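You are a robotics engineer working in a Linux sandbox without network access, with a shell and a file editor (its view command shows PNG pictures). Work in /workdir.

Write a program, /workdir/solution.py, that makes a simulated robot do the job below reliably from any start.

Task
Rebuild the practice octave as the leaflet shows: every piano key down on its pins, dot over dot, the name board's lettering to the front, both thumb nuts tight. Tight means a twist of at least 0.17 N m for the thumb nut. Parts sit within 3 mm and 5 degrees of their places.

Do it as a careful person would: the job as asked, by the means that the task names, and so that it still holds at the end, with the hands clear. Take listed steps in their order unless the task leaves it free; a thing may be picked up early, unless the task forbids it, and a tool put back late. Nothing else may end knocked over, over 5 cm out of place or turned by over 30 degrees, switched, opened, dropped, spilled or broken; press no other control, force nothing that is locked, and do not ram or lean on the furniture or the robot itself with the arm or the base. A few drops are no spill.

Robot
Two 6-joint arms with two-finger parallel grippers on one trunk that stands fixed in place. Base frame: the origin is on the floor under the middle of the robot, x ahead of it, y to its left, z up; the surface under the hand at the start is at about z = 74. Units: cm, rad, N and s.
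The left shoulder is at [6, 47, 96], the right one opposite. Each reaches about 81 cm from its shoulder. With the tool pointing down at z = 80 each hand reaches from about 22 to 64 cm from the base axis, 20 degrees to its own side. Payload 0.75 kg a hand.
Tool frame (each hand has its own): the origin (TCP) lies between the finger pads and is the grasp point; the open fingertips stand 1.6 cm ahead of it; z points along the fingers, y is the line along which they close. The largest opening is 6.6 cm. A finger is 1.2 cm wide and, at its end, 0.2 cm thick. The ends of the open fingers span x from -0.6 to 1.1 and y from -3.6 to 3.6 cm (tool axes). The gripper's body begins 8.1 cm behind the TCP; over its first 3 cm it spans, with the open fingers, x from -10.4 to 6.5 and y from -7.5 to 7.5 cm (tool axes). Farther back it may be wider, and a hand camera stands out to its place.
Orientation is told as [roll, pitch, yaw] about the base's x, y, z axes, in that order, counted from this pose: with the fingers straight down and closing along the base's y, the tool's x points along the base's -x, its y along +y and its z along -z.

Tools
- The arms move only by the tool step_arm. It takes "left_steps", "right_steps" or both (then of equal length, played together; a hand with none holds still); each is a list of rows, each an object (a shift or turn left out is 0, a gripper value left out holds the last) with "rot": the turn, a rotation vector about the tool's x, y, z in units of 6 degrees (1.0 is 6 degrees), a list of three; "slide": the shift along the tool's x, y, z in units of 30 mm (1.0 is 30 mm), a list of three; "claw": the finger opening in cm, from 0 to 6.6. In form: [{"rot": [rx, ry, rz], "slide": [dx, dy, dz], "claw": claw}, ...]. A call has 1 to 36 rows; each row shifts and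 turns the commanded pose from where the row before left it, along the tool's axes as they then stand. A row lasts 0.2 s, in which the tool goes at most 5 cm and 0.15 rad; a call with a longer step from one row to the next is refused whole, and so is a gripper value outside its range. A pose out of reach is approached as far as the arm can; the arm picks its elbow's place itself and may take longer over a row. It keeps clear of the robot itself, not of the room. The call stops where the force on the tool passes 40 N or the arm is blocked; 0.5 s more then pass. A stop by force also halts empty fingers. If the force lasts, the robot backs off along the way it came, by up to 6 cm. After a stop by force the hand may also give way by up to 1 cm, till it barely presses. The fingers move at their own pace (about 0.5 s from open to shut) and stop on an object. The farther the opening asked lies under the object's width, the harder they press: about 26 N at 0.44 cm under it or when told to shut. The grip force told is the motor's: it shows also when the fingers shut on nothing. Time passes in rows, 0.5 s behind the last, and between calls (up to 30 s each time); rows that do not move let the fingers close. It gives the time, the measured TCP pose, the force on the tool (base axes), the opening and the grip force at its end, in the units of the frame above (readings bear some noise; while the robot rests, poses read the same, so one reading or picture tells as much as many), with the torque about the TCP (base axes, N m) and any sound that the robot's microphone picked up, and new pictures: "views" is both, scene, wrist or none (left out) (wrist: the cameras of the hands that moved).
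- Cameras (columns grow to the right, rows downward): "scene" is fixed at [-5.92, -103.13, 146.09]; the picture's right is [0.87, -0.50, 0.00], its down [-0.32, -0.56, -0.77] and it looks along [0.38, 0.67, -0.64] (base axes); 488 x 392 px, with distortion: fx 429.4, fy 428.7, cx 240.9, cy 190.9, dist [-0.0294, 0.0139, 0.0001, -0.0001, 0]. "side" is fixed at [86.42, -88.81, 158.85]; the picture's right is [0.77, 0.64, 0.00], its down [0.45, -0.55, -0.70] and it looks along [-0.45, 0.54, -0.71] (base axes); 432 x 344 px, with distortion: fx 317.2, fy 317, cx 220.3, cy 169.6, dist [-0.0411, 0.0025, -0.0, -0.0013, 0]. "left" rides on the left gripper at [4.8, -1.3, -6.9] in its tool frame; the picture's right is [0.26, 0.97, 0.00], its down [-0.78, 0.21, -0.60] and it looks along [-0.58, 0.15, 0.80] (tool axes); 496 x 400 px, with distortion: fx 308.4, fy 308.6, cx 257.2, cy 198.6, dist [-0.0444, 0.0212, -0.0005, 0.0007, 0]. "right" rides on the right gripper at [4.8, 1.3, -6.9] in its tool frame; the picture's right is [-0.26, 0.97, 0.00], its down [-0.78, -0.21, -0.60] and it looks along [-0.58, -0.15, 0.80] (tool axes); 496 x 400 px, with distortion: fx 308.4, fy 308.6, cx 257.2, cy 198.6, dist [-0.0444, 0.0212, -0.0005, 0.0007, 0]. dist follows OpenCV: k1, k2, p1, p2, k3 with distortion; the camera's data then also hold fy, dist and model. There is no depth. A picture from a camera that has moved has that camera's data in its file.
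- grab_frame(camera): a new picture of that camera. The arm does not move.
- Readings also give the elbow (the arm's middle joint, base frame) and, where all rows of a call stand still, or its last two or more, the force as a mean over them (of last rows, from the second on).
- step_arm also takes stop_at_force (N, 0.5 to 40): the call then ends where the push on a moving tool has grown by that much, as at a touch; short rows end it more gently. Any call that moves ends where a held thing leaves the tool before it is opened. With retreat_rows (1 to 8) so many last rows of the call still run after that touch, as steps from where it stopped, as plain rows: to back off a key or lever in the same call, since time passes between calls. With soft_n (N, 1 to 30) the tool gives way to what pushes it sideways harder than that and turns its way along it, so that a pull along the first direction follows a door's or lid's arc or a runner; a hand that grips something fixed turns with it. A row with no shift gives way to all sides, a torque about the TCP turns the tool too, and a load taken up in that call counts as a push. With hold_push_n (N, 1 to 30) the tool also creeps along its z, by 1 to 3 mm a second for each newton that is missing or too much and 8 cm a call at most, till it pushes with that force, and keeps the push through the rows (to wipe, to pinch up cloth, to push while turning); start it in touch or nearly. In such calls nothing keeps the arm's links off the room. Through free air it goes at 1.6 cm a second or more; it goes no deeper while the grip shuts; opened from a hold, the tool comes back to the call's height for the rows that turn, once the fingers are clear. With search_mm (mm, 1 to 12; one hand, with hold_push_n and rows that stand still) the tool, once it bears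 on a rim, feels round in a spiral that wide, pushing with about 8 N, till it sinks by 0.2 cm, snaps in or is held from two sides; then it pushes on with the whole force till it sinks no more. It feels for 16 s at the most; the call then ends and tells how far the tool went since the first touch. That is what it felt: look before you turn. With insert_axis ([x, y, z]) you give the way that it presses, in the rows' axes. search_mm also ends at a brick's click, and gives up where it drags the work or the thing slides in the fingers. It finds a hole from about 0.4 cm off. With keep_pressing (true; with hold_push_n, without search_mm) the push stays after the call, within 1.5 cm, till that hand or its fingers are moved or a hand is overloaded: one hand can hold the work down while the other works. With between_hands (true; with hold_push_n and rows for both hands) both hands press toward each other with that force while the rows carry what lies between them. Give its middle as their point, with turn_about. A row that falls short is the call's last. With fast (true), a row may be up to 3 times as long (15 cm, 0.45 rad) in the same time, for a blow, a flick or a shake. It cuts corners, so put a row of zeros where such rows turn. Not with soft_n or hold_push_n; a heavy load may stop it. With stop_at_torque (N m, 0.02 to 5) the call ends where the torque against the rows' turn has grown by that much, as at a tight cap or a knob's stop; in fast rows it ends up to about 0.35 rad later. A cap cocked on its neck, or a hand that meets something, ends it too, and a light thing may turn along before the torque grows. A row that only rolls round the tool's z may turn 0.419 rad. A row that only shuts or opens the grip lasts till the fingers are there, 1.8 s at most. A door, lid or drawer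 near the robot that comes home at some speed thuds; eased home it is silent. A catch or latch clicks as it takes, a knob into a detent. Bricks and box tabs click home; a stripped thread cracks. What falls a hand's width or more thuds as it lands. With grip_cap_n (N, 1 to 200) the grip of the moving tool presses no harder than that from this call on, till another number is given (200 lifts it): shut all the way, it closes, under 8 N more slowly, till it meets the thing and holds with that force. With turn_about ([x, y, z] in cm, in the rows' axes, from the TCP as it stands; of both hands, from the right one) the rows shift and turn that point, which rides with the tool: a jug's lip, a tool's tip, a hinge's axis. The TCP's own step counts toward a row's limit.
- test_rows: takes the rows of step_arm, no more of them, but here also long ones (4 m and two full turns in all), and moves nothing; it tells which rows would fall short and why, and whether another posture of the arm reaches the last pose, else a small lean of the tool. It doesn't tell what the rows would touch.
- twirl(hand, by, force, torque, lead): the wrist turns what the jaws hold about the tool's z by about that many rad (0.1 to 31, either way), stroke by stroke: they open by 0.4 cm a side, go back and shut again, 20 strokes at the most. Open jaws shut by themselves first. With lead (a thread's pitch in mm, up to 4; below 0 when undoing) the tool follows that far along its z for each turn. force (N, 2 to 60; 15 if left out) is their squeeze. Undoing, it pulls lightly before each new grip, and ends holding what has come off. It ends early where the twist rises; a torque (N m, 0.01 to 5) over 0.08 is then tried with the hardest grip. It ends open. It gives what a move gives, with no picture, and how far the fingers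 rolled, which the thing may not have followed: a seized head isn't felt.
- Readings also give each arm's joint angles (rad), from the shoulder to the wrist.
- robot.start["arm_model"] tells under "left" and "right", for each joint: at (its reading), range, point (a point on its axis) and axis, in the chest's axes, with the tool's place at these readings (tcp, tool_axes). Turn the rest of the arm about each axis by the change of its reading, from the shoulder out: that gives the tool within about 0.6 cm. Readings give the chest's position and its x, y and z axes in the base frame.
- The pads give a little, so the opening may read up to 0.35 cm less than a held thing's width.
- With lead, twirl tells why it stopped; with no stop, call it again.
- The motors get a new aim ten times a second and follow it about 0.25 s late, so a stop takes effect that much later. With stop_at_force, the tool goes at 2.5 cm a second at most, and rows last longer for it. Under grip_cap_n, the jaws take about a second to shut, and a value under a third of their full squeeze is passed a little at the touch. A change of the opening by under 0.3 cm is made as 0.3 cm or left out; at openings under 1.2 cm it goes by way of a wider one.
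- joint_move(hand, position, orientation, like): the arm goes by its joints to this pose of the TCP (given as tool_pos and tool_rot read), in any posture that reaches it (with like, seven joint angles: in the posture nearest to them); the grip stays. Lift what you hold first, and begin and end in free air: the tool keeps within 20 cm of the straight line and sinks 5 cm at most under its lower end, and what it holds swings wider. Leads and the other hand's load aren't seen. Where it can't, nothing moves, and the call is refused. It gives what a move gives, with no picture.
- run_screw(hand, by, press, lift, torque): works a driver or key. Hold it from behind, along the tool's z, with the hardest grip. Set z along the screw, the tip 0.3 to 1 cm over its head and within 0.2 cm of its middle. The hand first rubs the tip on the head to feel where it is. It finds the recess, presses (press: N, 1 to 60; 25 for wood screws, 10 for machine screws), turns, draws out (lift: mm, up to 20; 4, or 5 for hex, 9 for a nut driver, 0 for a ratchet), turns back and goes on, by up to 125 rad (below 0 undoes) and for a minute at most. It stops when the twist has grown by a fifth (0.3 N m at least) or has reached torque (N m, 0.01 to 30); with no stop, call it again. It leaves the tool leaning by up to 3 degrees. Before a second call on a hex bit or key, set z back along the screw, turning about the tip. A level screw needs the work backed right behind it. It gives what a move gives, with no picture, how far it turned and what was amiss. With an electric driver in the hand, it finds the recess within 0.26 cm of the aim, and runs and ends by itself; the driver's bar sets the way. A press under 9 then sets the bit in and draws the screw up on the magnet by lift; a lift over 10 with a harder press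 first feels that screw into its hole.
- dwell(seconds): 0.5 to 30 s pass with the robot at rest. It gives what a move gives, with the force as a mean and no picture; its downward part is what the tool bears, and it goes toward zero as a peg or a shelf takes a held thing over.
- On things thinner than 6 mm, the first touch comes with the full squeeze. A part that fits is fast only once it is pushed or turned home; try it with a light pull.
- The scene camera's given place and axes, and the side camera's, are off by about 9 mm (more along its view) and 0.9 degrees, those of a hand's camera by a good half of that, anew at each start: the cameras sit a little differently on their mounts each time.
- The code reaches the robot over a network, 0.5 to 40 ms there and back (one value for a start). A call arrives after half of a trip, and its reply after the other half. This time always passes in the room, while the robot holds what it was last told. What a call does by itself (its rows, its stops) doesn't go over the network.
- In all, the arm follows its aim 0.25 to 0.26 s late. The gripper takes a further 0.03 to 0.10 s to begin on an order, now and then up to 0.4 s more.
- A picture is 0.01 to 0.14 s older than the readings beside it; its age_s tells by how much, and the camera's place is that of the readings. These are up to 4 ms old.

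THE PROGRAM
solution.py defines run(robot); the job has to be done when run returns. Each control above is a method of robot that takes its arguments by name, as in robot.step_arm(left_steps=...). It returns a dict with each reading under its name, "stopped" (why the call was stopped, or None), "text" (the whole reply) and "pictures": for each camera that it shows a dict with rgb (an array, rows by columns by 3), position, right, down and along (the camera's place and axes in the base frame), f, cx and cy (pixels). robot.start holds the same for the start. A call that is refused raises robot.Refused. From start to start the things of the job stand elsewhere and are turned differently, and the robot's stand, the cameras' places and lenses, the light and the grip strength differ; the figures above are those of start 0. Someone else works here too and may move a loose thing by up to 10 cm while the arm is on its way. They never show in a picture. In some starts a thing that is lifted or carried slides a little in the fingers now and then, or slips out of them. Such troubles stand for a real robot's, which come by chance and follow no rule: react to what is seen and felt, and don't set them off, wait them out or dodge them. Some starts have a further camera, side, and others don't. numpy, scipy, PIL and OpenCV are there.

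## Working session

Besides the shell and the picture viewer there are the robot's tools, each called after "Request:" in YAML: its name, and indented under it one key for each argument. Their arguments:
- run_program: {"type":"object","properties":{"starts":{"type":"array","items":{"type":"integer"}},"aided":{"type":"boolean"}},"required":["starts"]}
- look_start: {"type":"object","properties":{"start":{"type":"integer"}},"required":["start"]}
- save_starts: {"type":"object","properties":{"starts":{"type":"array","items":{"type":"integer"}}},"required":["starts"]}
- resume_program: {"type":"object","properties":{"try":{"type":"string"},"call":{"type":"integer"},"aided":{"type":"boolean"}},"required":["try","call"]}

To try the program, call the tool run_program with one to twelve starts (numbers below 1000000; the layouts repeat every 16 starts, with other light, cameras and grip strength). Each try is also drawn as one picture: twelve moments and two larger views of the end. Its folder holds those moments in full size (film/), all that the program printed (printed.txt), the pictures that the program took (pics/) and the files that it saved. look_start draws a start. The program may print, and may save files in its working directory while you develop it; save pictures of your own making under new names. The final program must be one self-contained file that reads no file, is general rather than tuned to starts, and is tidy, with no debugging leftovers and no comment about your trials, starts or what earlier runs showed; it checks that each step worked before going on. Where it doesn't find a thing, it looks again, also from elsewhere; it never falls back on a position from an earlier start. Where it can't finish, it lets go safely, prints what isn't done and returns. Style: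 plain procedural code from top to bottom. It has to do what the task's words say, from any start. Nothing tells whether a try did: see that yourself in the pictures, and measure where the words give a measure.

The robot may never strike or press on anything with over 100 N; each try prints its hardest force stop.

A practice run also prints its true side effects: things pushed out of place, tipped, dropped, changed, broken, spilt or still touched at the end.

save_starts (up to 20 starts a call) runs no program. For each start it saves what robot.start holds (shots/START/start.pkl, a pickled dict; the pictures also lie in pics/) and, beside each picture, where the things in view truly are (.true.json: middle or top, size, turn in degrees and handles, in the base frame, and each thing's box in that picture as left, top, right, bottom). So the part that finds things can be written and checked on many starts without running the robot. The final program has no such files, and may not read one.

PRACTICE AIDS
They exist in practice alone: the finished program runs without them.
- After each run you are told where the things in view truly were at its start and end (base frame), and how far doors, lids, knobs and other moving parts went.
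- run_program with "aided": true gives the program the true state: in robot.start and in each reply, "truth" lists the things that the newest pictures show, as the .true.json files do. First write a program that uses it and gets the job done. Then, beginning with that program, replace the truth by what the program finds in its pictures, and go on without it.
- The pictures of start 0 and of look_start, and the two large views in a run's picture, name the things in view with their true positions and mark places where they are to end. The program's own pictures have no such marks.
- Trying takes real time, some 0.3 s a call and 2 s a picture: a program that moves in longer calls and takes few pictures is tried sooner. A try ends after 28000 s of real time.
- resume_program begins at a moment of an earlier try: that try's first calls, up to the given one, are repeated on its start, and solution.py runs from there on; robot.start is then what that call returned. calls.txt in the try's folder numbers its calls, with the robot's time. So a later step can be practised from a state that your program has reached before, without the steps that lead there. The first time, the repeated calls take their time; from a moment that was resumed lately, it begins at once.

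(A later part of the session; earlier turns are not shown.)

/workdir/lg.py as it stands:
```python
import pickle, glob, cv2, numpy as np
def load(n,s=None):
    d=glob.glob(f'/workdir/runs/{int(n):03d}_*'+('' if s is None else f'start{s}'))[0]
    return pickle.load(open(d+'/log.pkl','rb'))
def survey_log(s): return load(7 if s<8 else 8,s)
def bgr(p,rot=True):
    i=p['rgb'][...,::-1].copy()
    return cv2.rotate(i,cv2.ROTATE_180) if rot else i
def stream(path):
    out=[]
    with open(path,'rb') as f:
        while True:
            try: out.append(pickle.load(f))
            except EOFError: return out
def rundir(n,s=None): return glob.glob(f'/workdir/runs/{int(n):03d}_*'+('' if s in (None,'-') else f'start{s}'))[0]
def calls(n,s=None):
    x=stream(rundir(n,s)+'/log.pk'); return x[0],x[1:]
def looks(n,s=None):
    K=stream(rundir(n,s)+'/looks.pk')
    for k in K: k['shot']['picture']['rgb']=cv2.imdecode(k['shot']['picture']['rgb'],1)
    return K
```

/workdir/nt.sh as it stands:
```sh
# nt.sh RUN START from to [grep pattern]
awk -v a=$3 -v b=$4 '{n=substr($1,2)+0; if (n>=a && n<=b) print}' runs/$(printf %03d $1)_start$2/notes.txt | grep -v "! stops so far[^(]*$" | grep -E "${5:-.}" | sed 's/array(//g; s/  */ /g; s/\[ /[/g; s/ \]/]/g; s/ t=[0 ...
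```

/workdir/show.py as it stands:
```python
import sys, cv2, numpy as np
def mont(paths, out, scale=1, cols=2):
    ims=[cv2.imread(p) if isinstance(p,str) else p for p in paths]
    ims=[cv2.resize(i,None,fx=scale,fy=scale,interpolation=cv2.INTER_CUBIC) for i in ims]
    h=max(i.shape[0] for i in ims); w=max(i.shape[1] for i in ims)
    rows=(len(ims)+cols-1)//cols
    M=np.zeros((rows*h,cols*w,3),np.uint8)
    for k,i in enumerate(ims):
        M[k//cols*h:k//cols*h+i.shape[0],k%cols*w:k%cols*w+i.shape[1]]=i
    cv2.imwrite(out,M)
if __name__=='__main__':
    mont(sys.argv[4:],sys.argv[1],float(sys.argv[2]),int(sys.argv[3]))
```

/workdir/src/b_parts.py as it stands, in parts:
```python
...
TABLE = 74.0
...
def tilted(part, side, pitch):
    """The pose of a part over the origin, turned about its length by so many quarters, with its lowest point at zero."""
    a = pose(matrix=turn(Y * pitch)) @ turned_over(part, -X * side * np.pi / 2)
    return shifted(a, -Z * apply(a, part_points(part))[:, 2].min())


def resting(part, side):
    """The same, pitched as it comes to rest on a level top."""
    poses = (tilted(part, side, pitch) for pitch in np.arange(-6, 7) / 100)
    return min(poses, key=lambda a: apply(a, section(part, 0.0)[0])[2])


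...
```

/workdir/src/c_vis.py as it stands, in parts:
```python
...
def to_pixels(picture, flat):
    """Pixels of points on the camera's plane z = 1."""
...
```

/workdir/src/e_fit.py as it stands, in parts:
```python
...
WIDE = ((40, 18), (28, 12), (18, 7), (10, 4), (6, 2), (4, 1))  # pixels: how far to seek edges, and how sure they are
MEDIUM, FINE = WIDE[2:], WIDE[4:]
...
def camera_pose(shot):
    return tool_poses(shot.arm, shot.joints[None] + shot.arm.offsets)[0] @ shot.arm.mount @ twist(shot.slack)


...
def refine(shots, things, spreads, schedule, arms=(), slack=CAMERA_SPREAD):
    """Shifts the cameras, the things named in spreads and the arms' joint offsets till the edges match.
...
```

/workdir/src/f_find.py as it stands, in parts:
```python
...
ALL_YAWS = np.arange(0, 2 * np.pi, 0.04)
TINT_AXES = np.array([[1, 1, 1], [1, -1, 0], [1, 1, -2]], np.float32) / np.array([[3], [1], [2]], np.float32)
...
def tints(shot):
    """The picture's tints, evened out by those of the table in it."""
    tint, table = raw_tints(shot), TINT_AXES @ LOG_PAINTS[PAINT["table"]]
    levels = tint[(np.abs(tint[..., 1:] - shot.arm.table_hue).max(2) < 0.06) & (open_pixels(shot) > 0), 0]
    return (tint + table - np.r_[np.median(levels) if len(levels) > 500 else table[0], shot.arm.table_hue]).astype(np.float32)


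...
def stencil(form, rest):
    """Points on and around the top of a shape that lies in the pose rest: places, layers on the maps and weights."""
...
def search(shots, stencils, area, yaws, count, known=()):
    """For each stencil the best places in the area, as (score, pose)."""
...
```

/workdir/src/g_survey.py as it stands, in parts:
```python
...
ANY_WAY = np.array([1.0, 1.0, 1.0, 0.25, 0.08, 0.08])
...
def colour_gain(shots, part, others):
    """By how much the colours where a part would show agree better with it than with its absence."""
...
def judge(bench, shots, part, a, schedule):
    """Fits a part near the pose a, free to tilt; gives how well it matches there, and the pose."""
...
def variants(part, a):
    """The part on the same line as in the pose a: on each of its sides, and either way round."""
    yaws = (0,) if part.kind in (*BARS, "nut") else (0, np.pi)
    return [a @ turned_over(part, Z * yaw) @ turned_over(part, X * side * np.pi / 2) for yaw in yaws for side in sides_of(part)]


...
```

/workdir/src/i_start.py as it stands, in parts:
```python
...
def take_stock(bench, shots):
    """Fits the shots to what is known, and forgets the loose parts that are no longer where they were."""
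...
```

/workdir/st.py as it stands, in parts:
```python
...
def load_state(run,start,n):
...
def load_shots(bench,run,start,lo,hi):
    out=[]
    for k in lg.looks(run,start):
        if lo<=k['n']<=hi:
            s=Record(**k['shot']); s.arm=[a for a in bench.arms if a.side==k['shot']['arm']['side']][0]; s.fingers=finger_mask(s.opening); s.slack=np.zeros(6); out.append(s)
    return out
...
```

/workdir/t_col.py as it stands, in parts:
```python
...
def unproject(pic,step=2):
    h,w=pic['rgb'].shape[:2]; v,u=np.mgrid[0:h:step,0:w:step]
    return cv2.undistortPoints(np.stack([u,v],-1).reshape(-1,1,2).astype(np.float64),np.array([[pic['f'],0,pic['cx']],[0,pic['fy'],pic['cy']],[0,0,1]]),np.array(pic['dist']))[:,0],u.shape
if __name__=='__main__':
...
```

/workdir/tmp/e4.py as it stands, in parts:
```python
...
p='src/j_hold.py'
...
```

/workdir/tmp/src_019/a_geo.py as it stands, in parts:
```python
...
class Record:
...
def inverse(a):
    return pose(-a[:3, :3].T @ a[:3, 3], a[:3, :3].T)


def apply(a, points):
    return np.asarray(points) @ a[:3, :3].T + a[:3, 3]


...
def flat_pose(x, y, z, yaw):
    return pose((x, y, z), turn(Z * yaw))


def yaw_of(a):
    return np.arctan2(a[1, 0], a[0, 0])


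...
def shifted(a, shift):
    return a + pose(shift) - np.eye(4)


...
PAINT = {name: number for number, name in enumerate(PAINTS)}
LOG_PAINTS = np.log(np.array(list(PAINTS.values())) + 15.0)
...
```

```bash
cd /workdir; W=135 ./nt.sh 21 59 38 452 "DROP|FLIP|sought|meeting|offered|gripped|set down|SETBACK|!|absent" | head -120
```

```text
[44] gripped 0.9 [-0.008 0.033 -0.107 0.001 0.003 0.001]
[48] DROP name board [36. 40.202 76.354]
[60] sought name board True 0.45 [36.077 39.325 74.36 -0.005 -2.178 2.255]
[66] gripped 3.29 [-0.031 0.099 0.13 -0.001 -0. -0.005]
[68] meeting left 0.26 0 -5.86 -0.1
[72] offered 0.46 0.36 148.0 [0.088 0.012 0.144 0.002 0.003 0.001]
[74] offered 0.52 0.48 278.0 [0.133 0.204 -0.159 -0.004 -0.007 -0.01]
[76] offered 0.53 0.31 406.0 [0.111 0.029 -0.058 -0.003 0.003 0.005]
[79] gripped 0.9 [0.12 -0.015 0.027 0.001 -0.002 -0.001]
[88] set down [0.15 -0.202 0.192 -0.005 -0.005 -0.] -0.3
[100] sought name board True 0.67 [38.923 -75.162 73.997 -0.03 0.007 -0.013]
[109] gripped 0.99 [-0.076 0.116 -0.009 0.001 0.001 0.002]
[113] DROP front strip [42. 36.778 76.389]
[125] sought front strip True 0.61 [42.087 36.98 74.638 -1.621 -0.021 0.032]
[132] gripped 2.09 [0.013 -0.103 0.014 -0.001 0.004 0.001]
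[134] meeting left -2.88 0 6.7 0
[138] offered 0.5 0.34 163.0 [0.35 0.474 -0.402 -0.008 -0.023 -0.031]
[140] offered 0.49 0.46 285.0 [-0.203 -0.573 0.303 0.002 0.017 0.029]
[142] offered 0.54 0.36 443.0 [0.001 0.03 -0.055 -0.006 -0. -0.002]
[144] gripped 0.99 [-0.125 -0.006 -0.041 0. -0.001 -0.]
[153] set down [0.013 0.005 -0.081 0.002 -0.001 0.002] -0.3
[165] sought front strip True 0.56 [53.903 -72.066 73.91 -0.009 0.001 3.139]
[172] gripped 2.39 [0.155 0.007 -0.063 -0.002 -0.004 -0.002]
[176] DROP thumb nut [54. -57. 75.1]
[188] sought thumb nut True 0.66 [53.513 -56.609 74.031 0.028 -0.027 -1.502]
[196] gripped 2.34 [-0.197 0.011 -0.069 -0.001 0.005 -0.]
[200] DROP cheek block [55.556 6. 76.838]
[213] sought cheek block True 0.57 [55.637 5.805 73.899 -0.016 -0.001 -1.564]
[219] gripped 1.13 [-0.099 0.028 -0.024 0.003 0.004 0.]
[223] DROP black key [39. 33.635 76.438]
[235] sought black key True 0.64 [38.914 32.989 74.038 0. -0. 3.125]
[242] gripped 1.13 [0.035 0.022 0.23 -0. -0.007 -0.001]
[249] set down [-0.034 0.068 -0.017 0.003 -0. -0.001] -2.9
[257] gripped 1.69 [-0.041 0.128 -0.063 0.003 -0. -0.001]
[259] FLIP rail
[259] meeting right -0.26 1 -3.86 -0.1
[263] offered 0.55 0.09 132.0 [-0.153 0.436 0.264 0.025 -0. -0.012]
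[265] offered 0.47 0.16 193.0 [0.209 -0.513 -0.354 0.003 -0.013 0.009]
[268] offered 0.45 0.28 261.0 [0.136 -0.045 -0.037 -0.003 -0.001 0.]
[271] gripped 1.09 [0.125 -0.091 0.022 0.002 -0.001 0.001]
[274] meeting left -2.88 0 3.7 0
[279] offered 0.68 0.66 153.0 [0.39 0.052 0.045 -0.033 -0.016 -0.002]
[281] offered 0.65 0.65 318.0 [0.081 0.059 -0.054 -0.002 -0.001 0.]
[283] offered 0.59 0.58 514.0 [-0.044 -0.025 -0.014 0.01 -0.001 -0.003]
[287] gripped 1.71 [-0.014 -0.047 -0.157 -0.003 0.002 -0.]
[296] set down [0.07 -0.059 0.198 -0.002 -0. -0.002] 1.2
[308] sought rail True 0.61 [38.867 -69.132 74.011 -0.024 -0.004 -0.007]
[315] gripped 0.99 [0.048 0.029 0.079 -0.004 -0.002 -0.001]
[317] FLIP front strip
[317] meeting right -0.26 1 -6.7 0
[321] offered 0.43 0.31 149.0 [-0.132 -0.115 0.285 0.01 0.015 -0.003]
[324] offered 0.41 0.35 317.0 [-0.088 -0.011 -0.032 -0.019 0.001 0.01]
[327] offered 0.47 0.3 512.0 [0.013 0.11 0.163 0.041 0.007 -0.012]
[330] gripped 2.13 [-0.149 -0.083 -0.075 -0.003 -0.001 -0.003]
[333] meeting left -2.88 0 -0.3 0
[338] offered 0.45 0.47 135.0 [0.722 0.715 -0.574 0.05 0.009 -0.015]
[340] offered 0.49 0.5 236.0 [-0.401 -0.599 0.119 -0.009 -0.013 -0.008]
[343] offered 0.55 0.54 360.0 [-0.127 -0.112 0.014 -0.001 -0.003 -0.003]
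[345] gripped 0.99 [-0.059 0.069 0.225 0.002 -0.003 -0.002]
[354] set down [-0.087 -0.133 0.141 -0.003 0.003 -0.001] 0.2
[366] sought front strip True 0.5 [35.851 -0.093 73.971 -0.001 0.057 3.133]
[372] gripped 0.9 [-0.027 0.028 -0.228 0.002 0.002 -0.003]
[374] FLIP name board
[374] meeting right -0.26 1 -5.86 -0.1
[378] offered 0.25 0.12 139.0 [0.034 0.073 0.214 -0. 0.001 -0.005]
[380] offered 0.25 0.31 242.0 [-0.148 -0.325 -0.224 -0.007 -0.004 0.014]
[382] offered 0.32 0.35 419.0 [-0.185 0.055 -0.011 0.007 -0.007 0.006]
[385] gripped 3.32 [-0.128 -0.01 0.208 -0.002 -0.002 -0.003]
[388] meeting left -2.88 0 -0.3 0
[393] offered 0.1 0.04 127.0 [0.082 -0.425 -0.515 0.005 0.005 -0.003]
[393] SETBACK the name board is not where the other hand should hold it
[399] set down [0.062 -0.093 0.158 -0.002 -0.005 0.004] 0.0
[411] sought name board True 0.54 [35.829 24.884 74.488 -1.582 -0.005 0.014]
[417] gripped 3.29 [-0.096 -0.088 0.039 0.001 0.001 -0.006]
[419] meeting left 0.26 0 -5.86 -0.1
[423] offered 0.46 0.36 136.0 [0.178 0.085 0.035 0.005 -0.002 -0.004]
[426] offered 0.54 0.51 244.0 [0.216 0.19 -0.12 -0.002 -0.003 -0.004]
[428] offered 0.56 0.55 371.0 [0.115 0.06 -0.056 -0.003 -0.001 0.]
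[430] gripped 0.9 [-0.065 -0.03 -0.092 -0.002 -0.001 0.002]
[439] set down [-0.009 -0.082 0.107 -0.004 -0.003 -0.] 0.2
[451] sought name board True 0.66 [41.74 -75.129 73.958 -0.026 0.002 -0.002]
```

```bash
cd /workdir; cat lk.py; python lk.py 21 59 "[52,54,56,58,60,62]" 1.0 3 plain; cp tmp/a.png tmp/a1.png; python lk.py 21 59 "[117,119,121,123,125,127]" 1.0 3 plain; cp tmp/a.png tmp/a2.png; ./nt.sh 21 59 50 128 | head -30
```

```text
# lk.py RUN START "indices" scale cols [plain] : overlays of the logged looks -> tmp/a.png
from dev import *
from lg import looks
def rebuild(lk,before=False):
    shot=Record(**lk['shot']); shot.arm=Record(**lk['shot']['arm']); shot.fingers=finger_mask(shot.opening)
    if not hasattr(shot,'other'): shot.other=(6.6,pose((0,0,500)))
    things=[make_part('frame','fixed',frame_solids()),make_platform(),*make_parts()]
    for t,d,b in zip(things,lk['things'],lk['before']):
        t.pose,t.grip,t.base=d['pose'],d['grip'],things[0] if d['fitted'] else None
        if before: t.pose,t.grip=b
        t.holder=shot.arm if d['held']==shot.arm.side else (Record() if d['held'] else None)
    return shot,things
if __name__=='__main__':
    K=looks(sys.argv[1],sys.argv[2]); ims=[]
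    ns=[k['n'] for k in K]
    for n in eval(sys.argv[3]):
        k=K[ns.index(n)] if n in ns else K[int(np.argmin(np.abs(np.array(ns)-n)))]
        shot,things=rebuild(k); sc=float(sys.argv[4])
        im=cv2.resize(bgr(shot.picture),None,fx=2,fy=2,interpolation=cv2.INTER_CUBIC) if len(sys.argv)>6 else shot_overlay(shot,things,2)
        cv2.putText(im,str(k['n']),(5,35),0,1.2,(0,255,255),2); ims.append(im)
    mont(ims,'/workdir/tmp/a.png',sc/2,int(sys.argv[5]))
[50] checkpoint
[60] sought name board True 0.45 [36.077 39.325 74.36 -0.005 -2.178 2.255]
[60] == name board left 0.0 0 0 False
[62] sight name board left 0.41 0.57 143.0 [0.013 -0.004 -0. 0. -0. 0.005] [-0.015 -0.003 -0.098 0.001 -0.001 -0.]
[64] sight name board left 0.33 0.5 129.0 [0.041 0.005 -0. 0. -0. -0.002] [-0.035 0.002 -0.148 0.002 0. 0.]
[66] gripped 3.29 [-0.031 0.099 0.13 -0.001 -0. -0.005]
[68] inspect 0.36 0.46 131.0 0.0 0.0 [0.001 -0.002 -0.019 -0. 0.007 0.002] [-0.086 -0.06 0. -0.003 0.001 0.]
[68] meeting left 0.26 0 -5.86 -0.1
[70] inspect 0.25 0.2 131.0 0.73 85.0 [0. -0.004 0. 0. 0.001 -0.] [0.087 -0.056 -0.038 0.003 -0.003 -0.]
[72] offered 0.46 0.36 148.0 [0.088 0.012 0.144 0.002 0.003 0.001]
[74] offered 0.52 0.48 278.0 [0.133 0.204 -0.159 -0.004 -0.007 -0.01]
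[76] offered 0.53 0.31 406.0 [0.111 0.029 -0.058 -0.003 0.003 0.005]
[79] gripped 0.9 [0.12 -0.015 0.027 0.001 -0.002 -0.001]
[82] inspect 0.65 0.0 91.0 0.37 46.0 [0. -0.006 0.032 -0.003 0.002 0.005] [-0.054 -0.142 -0.167 0.006 0.001 0.001]
[85] inspect 0.57 0.0 136.0 0.0 0.0 [-0. -0.014 0.043 0. -0. -0.002] [-0.059 -0.01 0.101 -0. -0.001 0.]
[88] set down [0.15 -0.202 0.192 -0.005 -0.005 -0.] -0.3
[90] checkpoint
[100] sought name board True 0.67 [38.923 -75.162 73.997 -0.03 0.007 -0.013]
[100] checkpoint
[103] sight front strip left 0.24 0.23 145.0 [-0.022 -0.055 -0. -0. -0. -0.008] [0.008 -0.064 0.041 -0. -0. 0.001]
[105] sight front strip left 0.3 0.3 180.0 [-0.065 0.079 -0. -0. -0. 0.009] [0.027 -0.029 -0.043 0.001 0. 0.]
[109] gripped 0.99 [-0.076 0.116 -0.009 0.001 0.001 0.002]
[111] inspect 0.44 0.0 83.0 0.0 0.0 [0. 0.011 -0.06 0.003 -0. 0.] [0.122 -0.071 0.198 -0. 0.001 0.001]
[113] DROP front strip [42. 36.778 76.389]
[115] checkpoint
[125] sought front strip True 0.61 [42.087 36.98 74.638 -1.621 -0.021 0.032]
[125] == front strip left 0.0 0 0 False
[127] sight front strip left 0.54 0.62 146.0 [0.206 -0.1 0. 0. 0. 0.] [0.058 -0.065 0.263 -0.002 0.003 0.002]
```

View /workdir/tmp/a1.png

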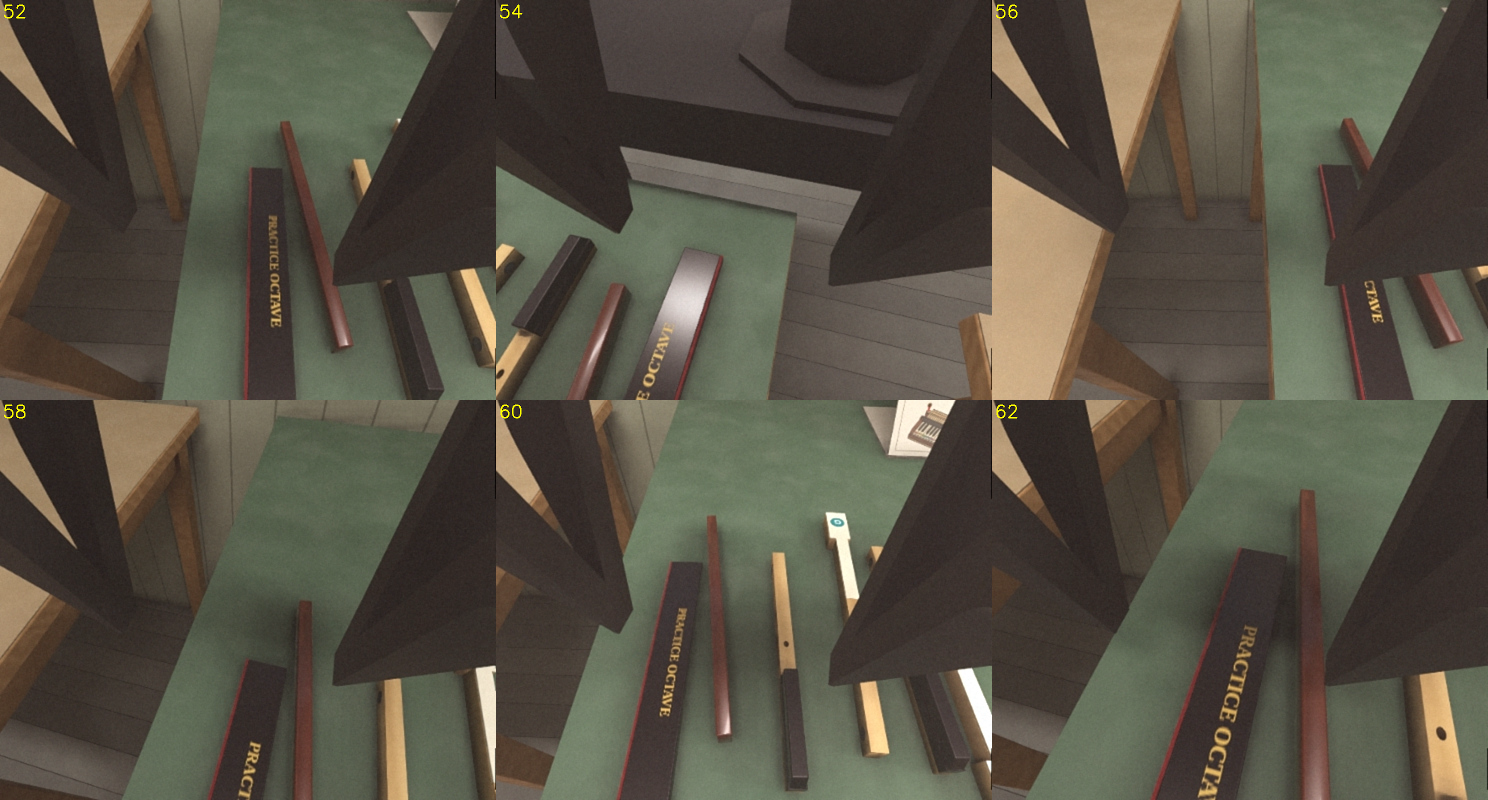

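View /workdir/tmp/a2.png

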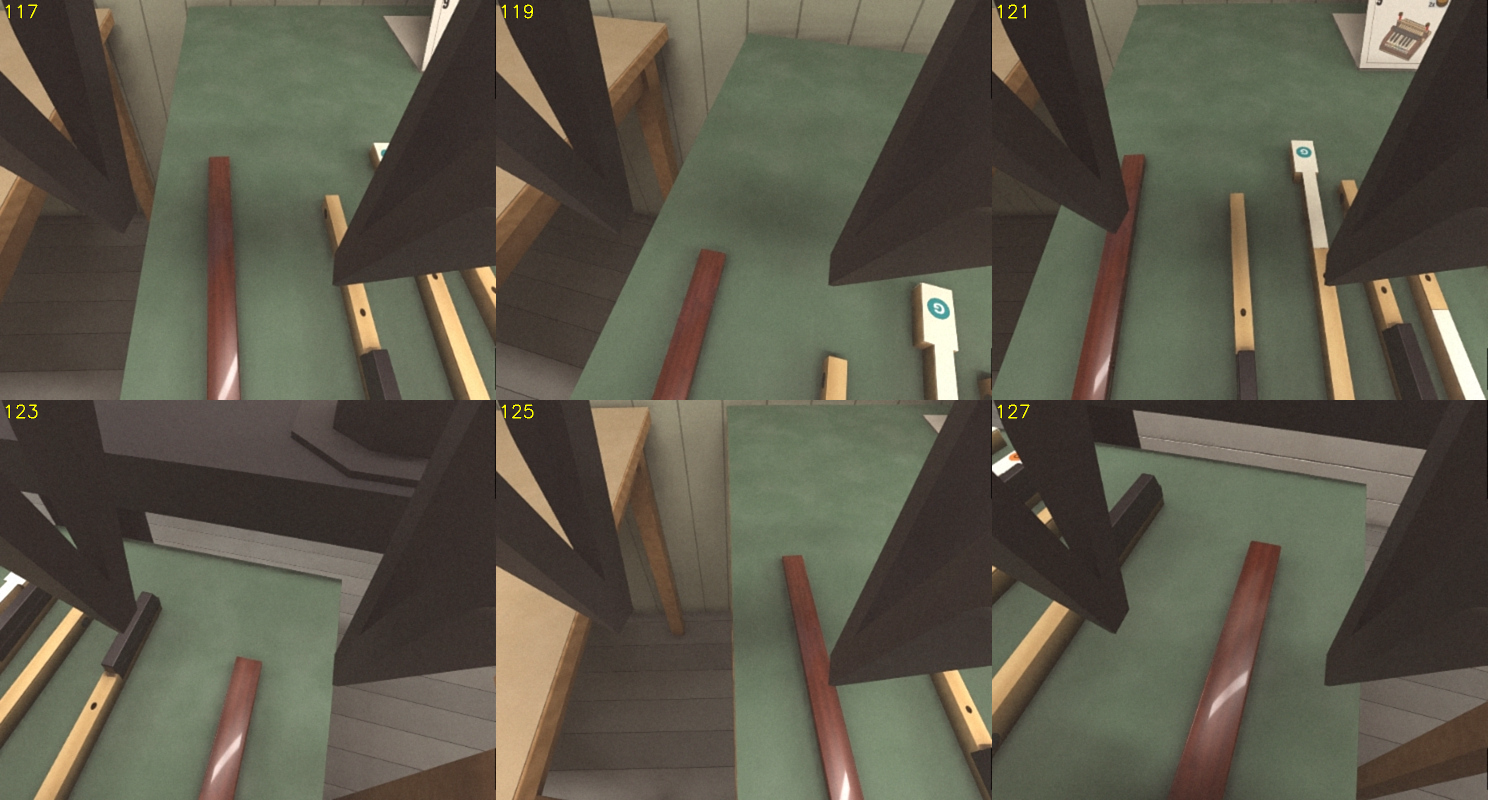

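```bash
cd /workdir; python lk.py 21 59 "[279,300,302,338,343,358,360,362,393]" 1.0 3 plain
```

```text
(no output)
```

View /workdir/tmp/a.png

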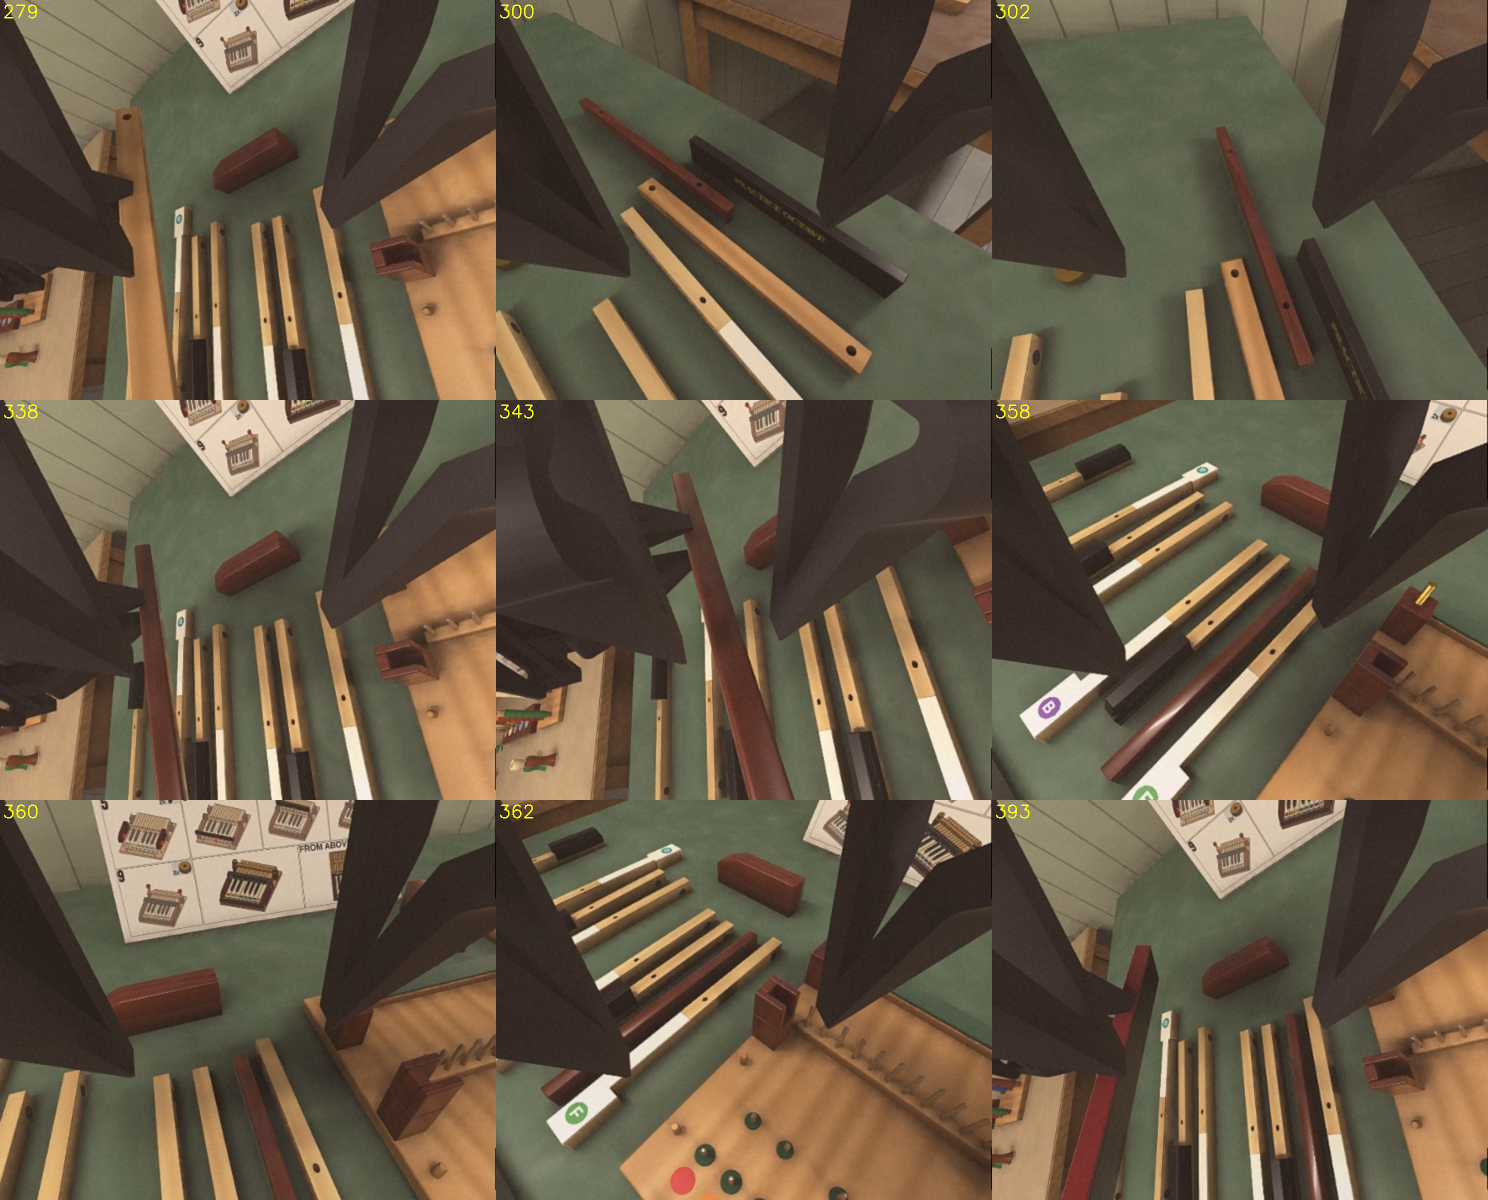

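```bash
cd /workdir; W=150 ./nt.sh 21 56 30 200 "DROP|FLIP|sought|sight|meeting|gripped|set down|SETBACK|!|absent" | head -50; W=150 ./nt.sh 21 50 175 200 "DROP|FLIP|sought|sight|meeting|gripped|set down|SETBACK|!|absent"
```

```text
[40] sight name board left 0.51 0.52 169.0 [0.054 0.059 -0. -0. 0. -0.002] [-0.022 0.006 -0.131 0. -0. -0.001]
[43] sight name board left 0.45 0.03 210.0 [0.065 -0.071 -0. -0. -0. -0.003] [-0.05 -0.002 -0.214 0.001 0. 0.001]
[45] gripped 0.89 [-0.048 0.01 0.304 -0.003 0. -0.001]
[49] DROP name board [36. 43.202 76.354]
[61] sought name board True 0.41 [17.556 38.737 84.222 1.034 0.909 1.322]
[63] sight name board left 0.04 0.02 101.0 [0.019 0.025 0.008 0. 0. -0.002] [0.078 -0.026 0.043 0.002 -0.003 0.002]
[63] SETBACK the name board is not where it was
[73] sought name board True 0.03 [39.058 -15.01 80.172 -0.309 -0.298 1.548]
[99] sought name board False 0.17 [15.301 -22.419 75.433 1.337 1.321 1.13]
[110] sought name board True 0.02 [40.441 -16.644 80.424 -0.155 -0.015 1.6]
[110] SETBACK not in sight
[120] sought name board True 0.15 [15.622 -22.492 75.48 1.32 1.324 1.142]
[145] sought name board False 0.39 [16.088 -21.527 75.293 1.349 1.349 1.111]
[156] sought name board True 0.12 [15.803 -21.626 75.184 1.371 1.357 1.083]
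[156] SETBACK not in sight
[166] sought name board True 0.02 [15.84 -20.333 74.918 1.413 1.394 1.059]
[191] sought name board False 0.39 [19.866 -1.697 76.298 1.192 -1.087 -1.328]
[176] set down [0.066 -0.031 0.094 0.001 -0.001 0.001] 0.3
[188] sought front strip True 0.57 [35.951 -71.954 74.04 -0.012 -0. -0.014]
[190] sight thumb nut right 0.16 0.15 93.0 [-0.17 -0.199 0. 0. 0. 0.001] [-0.065 -0.04 0.171 -0.004 -0.001 0.001]
[190] SETBACK the thumb nut is not where it was
```

```bash
cd /workdir; python lk.py 21 56 "[53,55,57,59,61,63]" 0.9 3; cp tmp/a.png tmp/a1.png; python lk.py 21 50 "[190]" 1.6 1
```

```text
(no output)
```

View /workdir/tmp/a1.png

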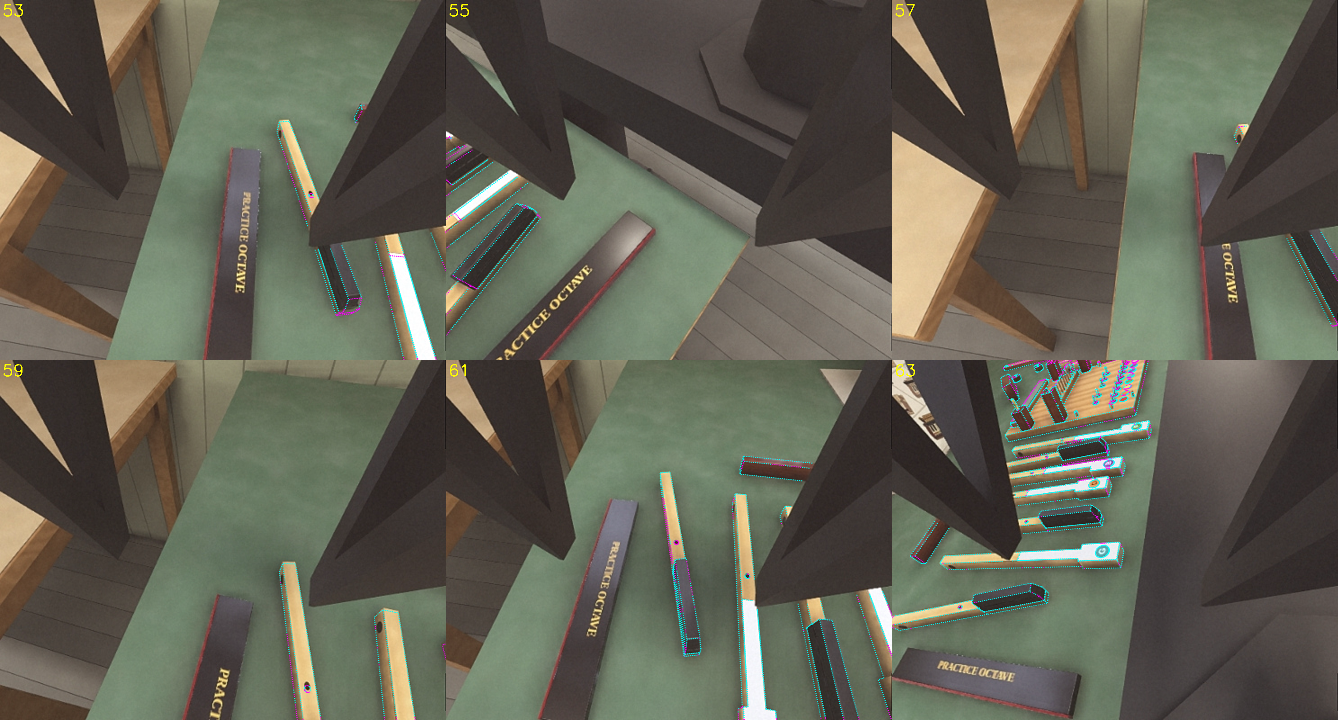

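View /workdir/tmp/a.png

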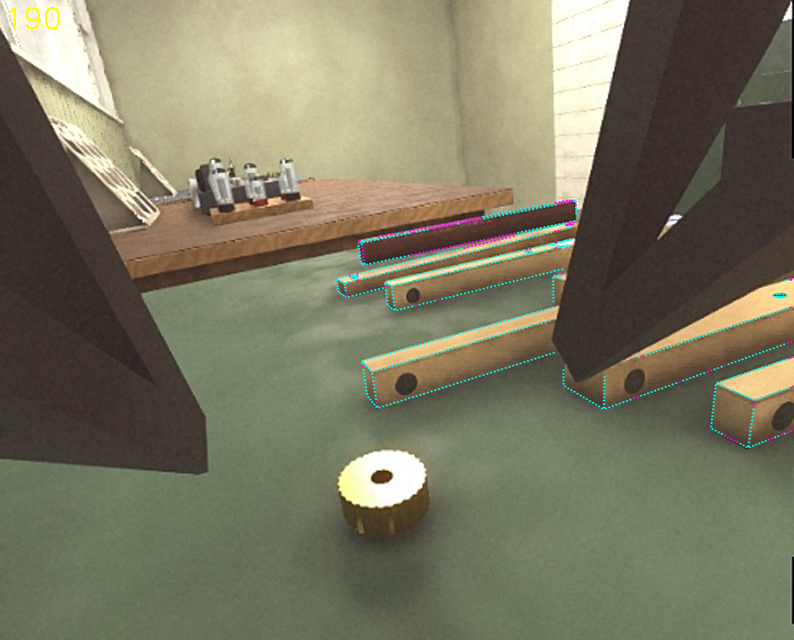

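```bash
cd /workdir; ls runs/021_start56/state_* | head -20 | tr '\n' ' '; cat > tmp/t4.py <<'EOF'
from st import *
import dev
b=load_state(21,56,51); S=load_shots(b,21,56,52,61); take_stock(b,S); p=b.parts[16]
area=[(v-18,v+18) for v in p.last_seen[:2,3]]
pats=[stencil(p.form, shifted(tilted(p,side,0),Z*TABLE)) for side in (0,1)]
for r in search(S,pats,area,ALL_YAWS,3,b.things):
    for sc,a in r:
        out=[judge(b,S,p,v,WIDE[2:5]) for v in variants(p,a)]
        print(round(sc,2),a[:3,3].round(1),round(yaw_of(a),2),[(round(s,2),x[:3,3].round(1)) for s,x in out])
a=flat_pose(36,43,TABLE,0)@resting(p,1)
for dy in (-1.5,0,1.5):
  s,x=judge(b,S,p,shifted(a,Y*dy),WIDE[1:]); pr=Record(**{**vars(p),'pose':x}); m=refine(S,[pr],{pr:ANY_WAY},FINE,slack=None)[pr]
  print(s,x[:3,3],m.overall,m.share,colour_gain(S,pr,[]))
  for sh in S:
    pl=apply(inverse(camera_pose(sh))@x,[(k,0,0.8) for k in (-9,-5,0,5,9)]); fl=pl[:,:2]/pl[:,2:]
    if dy==0: print(cv2.remap(tints(sh),*to_pixels(sh.picture,fl[None]),cv2.INTER_LINEAR)[0].round(2).tolist())
print(TINT_AXES@LOG_PAINTS[PAINT['black']],TINT_AXES@LOG_PAINTS[PAINT['table']],TINT_AXES@LOG_PAINTS[PAINT['shelf']])
EOF
python - < tmp/t4.py 2>&1 | sed 's/np.float64//g; s/array//g; s/0000[0-9]*//g; s/9999[0-9]*//g' | cut -c1-200
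```

```text
runs/021_start56/state_0.pkl runs/021_start56/state_110.pkl runs/021_start56/state_156.pkl runs/021_start56/state_202.pkl runs/021_start56/state_216.pkl runs/021_start56/state_233.pkl runs/021_start56/state_273.pkl runs/021_start56/state_283.pkl runs/021_start56/state_295.pkl runs/021_start56/state_305.pkl runs/021_start56/state_317.pkl runs/021_start56/state_356.pkl runs/021_start56/state_370.pkl runs/021_start56/state_38.pkl runs/021_start56/state_380.pkl runs/021_start56/state_387.pkl runs/021_start56/state_51.pkl runs/021_start56/state_63.pkl 0.68 [18.6 37.5 74. ] 0.36 [((0.12), ([18.9, 37.1, 74. ])), ((0.13), ([18.1, 40. , 75.1]))]
0.68 [19.5 39.3 74. ] -2.96 [((0.0), ([20.1, 38.9, 73.4])), ((0.3), ([20.5, 38.9, 74.9]))]
0.67 [19.5 40.8 74. ] 0.0 [((0.0), ([20.3, 40.2, 72.4])), ((0.3), ([20.5, 42.5, 74.8]))]
0.7 [36.3 42.5 74.5] -3.12 [((0.35), ([36. , 42.6, 74.5])), ((0.0), ([36.1, 40.3, 71.7]))]
0.68 [20.3 39.9 74.5] 1.56 [((0.0), ([20. , 39.4, 74.4])), ((0.0), ([18.9, 39.4, 73.3]))]
0.65 [31.8 49.9 74.5] 0.0 [((0.38), ([31.9, 49.7, 74.4])), ((0.0), ([31.2, 50.3, 73.6]))]
0.3638406500535365 [36.136 39.118 74.543] 0.34272170052230094 0.4129336310439964 0.43090102673554154
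0.36488920030450633 [36.136 39.118 74.542] 0.3412877155408145 0.4107247039954022 0.43083674464275346
[[4.26, -0.03, 0.02], [4.21, -0.03, -0.0], [4.48, -0.05, -0.00], [4.73, -0.1, -0.00], [4.71, -0.10, -0.12]]
[[4.71, -0.09, 0.03], [4.34, -0.03, 0.07], [4.53, -0.00, 0.43], [0.0, 0.0, 0.0], [0.0, 0.0, 0.0]]
[[0.0, 0.0, 0.0], [4.15, -0.05, 0.00], [4.80, -0.05, 0.17], [4.19, -0.05, 0.05], [4.38, -0.09, -0.05]]
[[0.0, 0.0, 0.0], [0.0, 0.0, 0.0], [0.0, 0.0, 0.0], [4.26, -0.03, 0.09], [4.4, -0.09, -0.03]]
[[4.28, -0.05, 0.02], [4.23, -0.05, -0.00], [4.53, -0.10, -0.09], [4.8, -0.14, -0.14], [4.86, -0.15, -0.15]]
0.0043116533160728375 [36.41  43.046 74.189] 0.05189339859097774 0.01730959972090881 -0.7829410699786122
[ 4.389 -0.099  0.011] [ 4.735 -0.275  0.052] [ 4.538 -0.109 -0.054]
```

```bash
cd /workdir; W=150 ./nt.sh 21 56 202 290 "DROP|FLIP|sought|sight|meeting|gripped|set down|SETBACK|!|absent|==" | head -30; W=150 ./nt.sh 21 56 290 390 "DROP|FLIP|sought|meeting|gripped|set down|SETBACK|!|absent"; W=150 ./nt.sh 21 53 135 160 | tail -n 12
```

```text
[202] sought name board True 0.37 [19.87 -0.472 76.217 1.164 -1.085 -1.343]
[202] SETBACK not in sight
[205] sight front strip left 0.26 0.25 148.0 [0.08 0.01 -0. -0. 0. 0.006] [0.069 -0.117 -0.043 0.002 0. -0.002]
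[207] sight front strip left 0.32 0.31 186.0 [0.038 0.174 -0. 0. 0. -0.001] [0.059 -0.054 -0.172 0.001 -0.001 -0.002]
[209] gripped 1.0 [0.14 -0.09 0.167 -0.001 -0.001 0.001]
[214] DROP front strip [48. 42.778 76.389]
[226] sought front strip True 0.66 [48.177 44.699 74.509 -0.077 -1.631 2.59]
[226] == front strip left 1.2 0 -0.15 False
[228] sight front strip left 0.4 0.6 101.0 [0.369 -0.033 0.078 -0.003 -0.005 -0.002] [0.056 -0.1 0.175 -0. 0.001 0.001]
[230] sight front strip left 0.52 0.56 126.0 [0.349 -0.039 0.058 -0.013 -0.001 0.005] [0.113 -0.104 0.248 -0. 0.004 0.002]
[232] gripped 0.0 [0.209 -0.049 0.316 0.002 -0.009 -0.003]
[233] SETBACK the grip missed the front strip
[244] sought front strip True 0.55 [48.468 44.677 74.62 -1.555 -0.02 0.029]
[244] == front strip left 0.0 0 0 False
[246] sight front strip left 0.57 0.66 150.0 [-0.213 -0.113 0. -0. -0. -0.] [-0.065 -0.105 0.219 0.001 -0.003 -0.002]
[248] sight front strip left 0.62 0.58 188.0 [-0.17 -0.045 0. 0. 0. 0.002] [-0.082 -0.068 0.239 0. -0.003 -0.002]
[250] gripped 2.07 [-0.104 -0.047 0.007 -0.002 -0.001 0.001]
[252] meeting left 0.26 0 -4.2 -0.3
[262] gripped 1.0 [-0.128 0.009 0.127 0.004 -0.001 0.001]
[271] set down [-0.019 -0.052 -0.022 -0.003 0.001 -0.002] 0.7
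[283] sought front strip True 0.46 [53.579 -56.919 73.937 0.002 -0.003 -0.016]
[285] sight thumb nut right 0.55 0.51 94.0 [-0.156 -0.142 0. -0. -0. 0.003] [-0.017 -0.072 0.059 -0. 0. -0.001]
[287] sight thumb nut right 0.57 0.51 111.0 [-0.037 0.004 0. 0. 0. 0.002] [-0.041 -0.065 0.037 -0. -0.001 -0.001]
[289] gripped 2.37 [0.082 -0.088 0.166 -0.003 -0.002 0.]
[293] DROP thumb nut [54. -72. 75.1]
[305] sought thumb nut True 0.62 [54.662 -71.804 74.094 0.08 0.018 -3.02]
[311] gripped 2.33 [-0.056 0.122 0.003 0.001 0. 0.009]
[315] DROP cheek block [33. -70.444 76.838]
[327] sought cheek block True 0.49 [32.871 -69.806 75.199 -1.566 0.042 -0.086]
[333] gripped 4.29 [0.068 0.003 -0.102 -0.002 0.002 0.002]
[335] meeting right 0.26 0 5.57 0.3
[345] gripped 2.29 [-0.026 -0.004 -0.043 0.004 -0. -0.005]
[354] set down [-0.004 0.037 -0.095 -0.001 0.002 -0.001] 0.5
[363] gripped 1.15 [-0.052 -0.009 0.023 0. -0.001 0.003]
[368] DROP black key [54. 36.635 76.438]
[380] sought black key True 0.61 [54.104 35.713 74.019 -0.003 -0.018 3.114]
[386] gripped 1.15 [-0.006 -0.055 0.002 0.005 0.002 0.002]
[387] ! stopped in row 5 (left hand): the held thing left the tool; the commanded pose is now the measured one
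[387] SETBACK the green key slipped out of the hand
[138] DROP thumb nut [54. -72. 75.1]
[140] checkpoint
[150] sought thumb nut True 0.48 [54.36 -72.396 74.165 0.004 -0.014 -3.042]
[150] checkpoint
[152] sight cheek block right 0.63 0.42 125.0 [-0.051 -0.065 -0. 0. 0. -0.002] [-0.083 -0.045 -0.111 0.003 -0.002 -0.]
[154] sight cheek block right 0.6 0.54 147.0 [0.11 -0.041 -0. -0. 0. -0.] [-0.062 -0.049 -0.078 0.002 -0. 0.002]
[156] gripped 2.3 [0.426 0.225 1.083 0.009 -0.018 -0.]
[157] ! stopped in row 6 (right hand): the held thing left the tool; the commanded pose is now the measured one
[157] SETBACK the cheek block slipped out of the hand
[157] checkpoint
[158] Traceback (most recent call last):
[158] cpu 51.19
```

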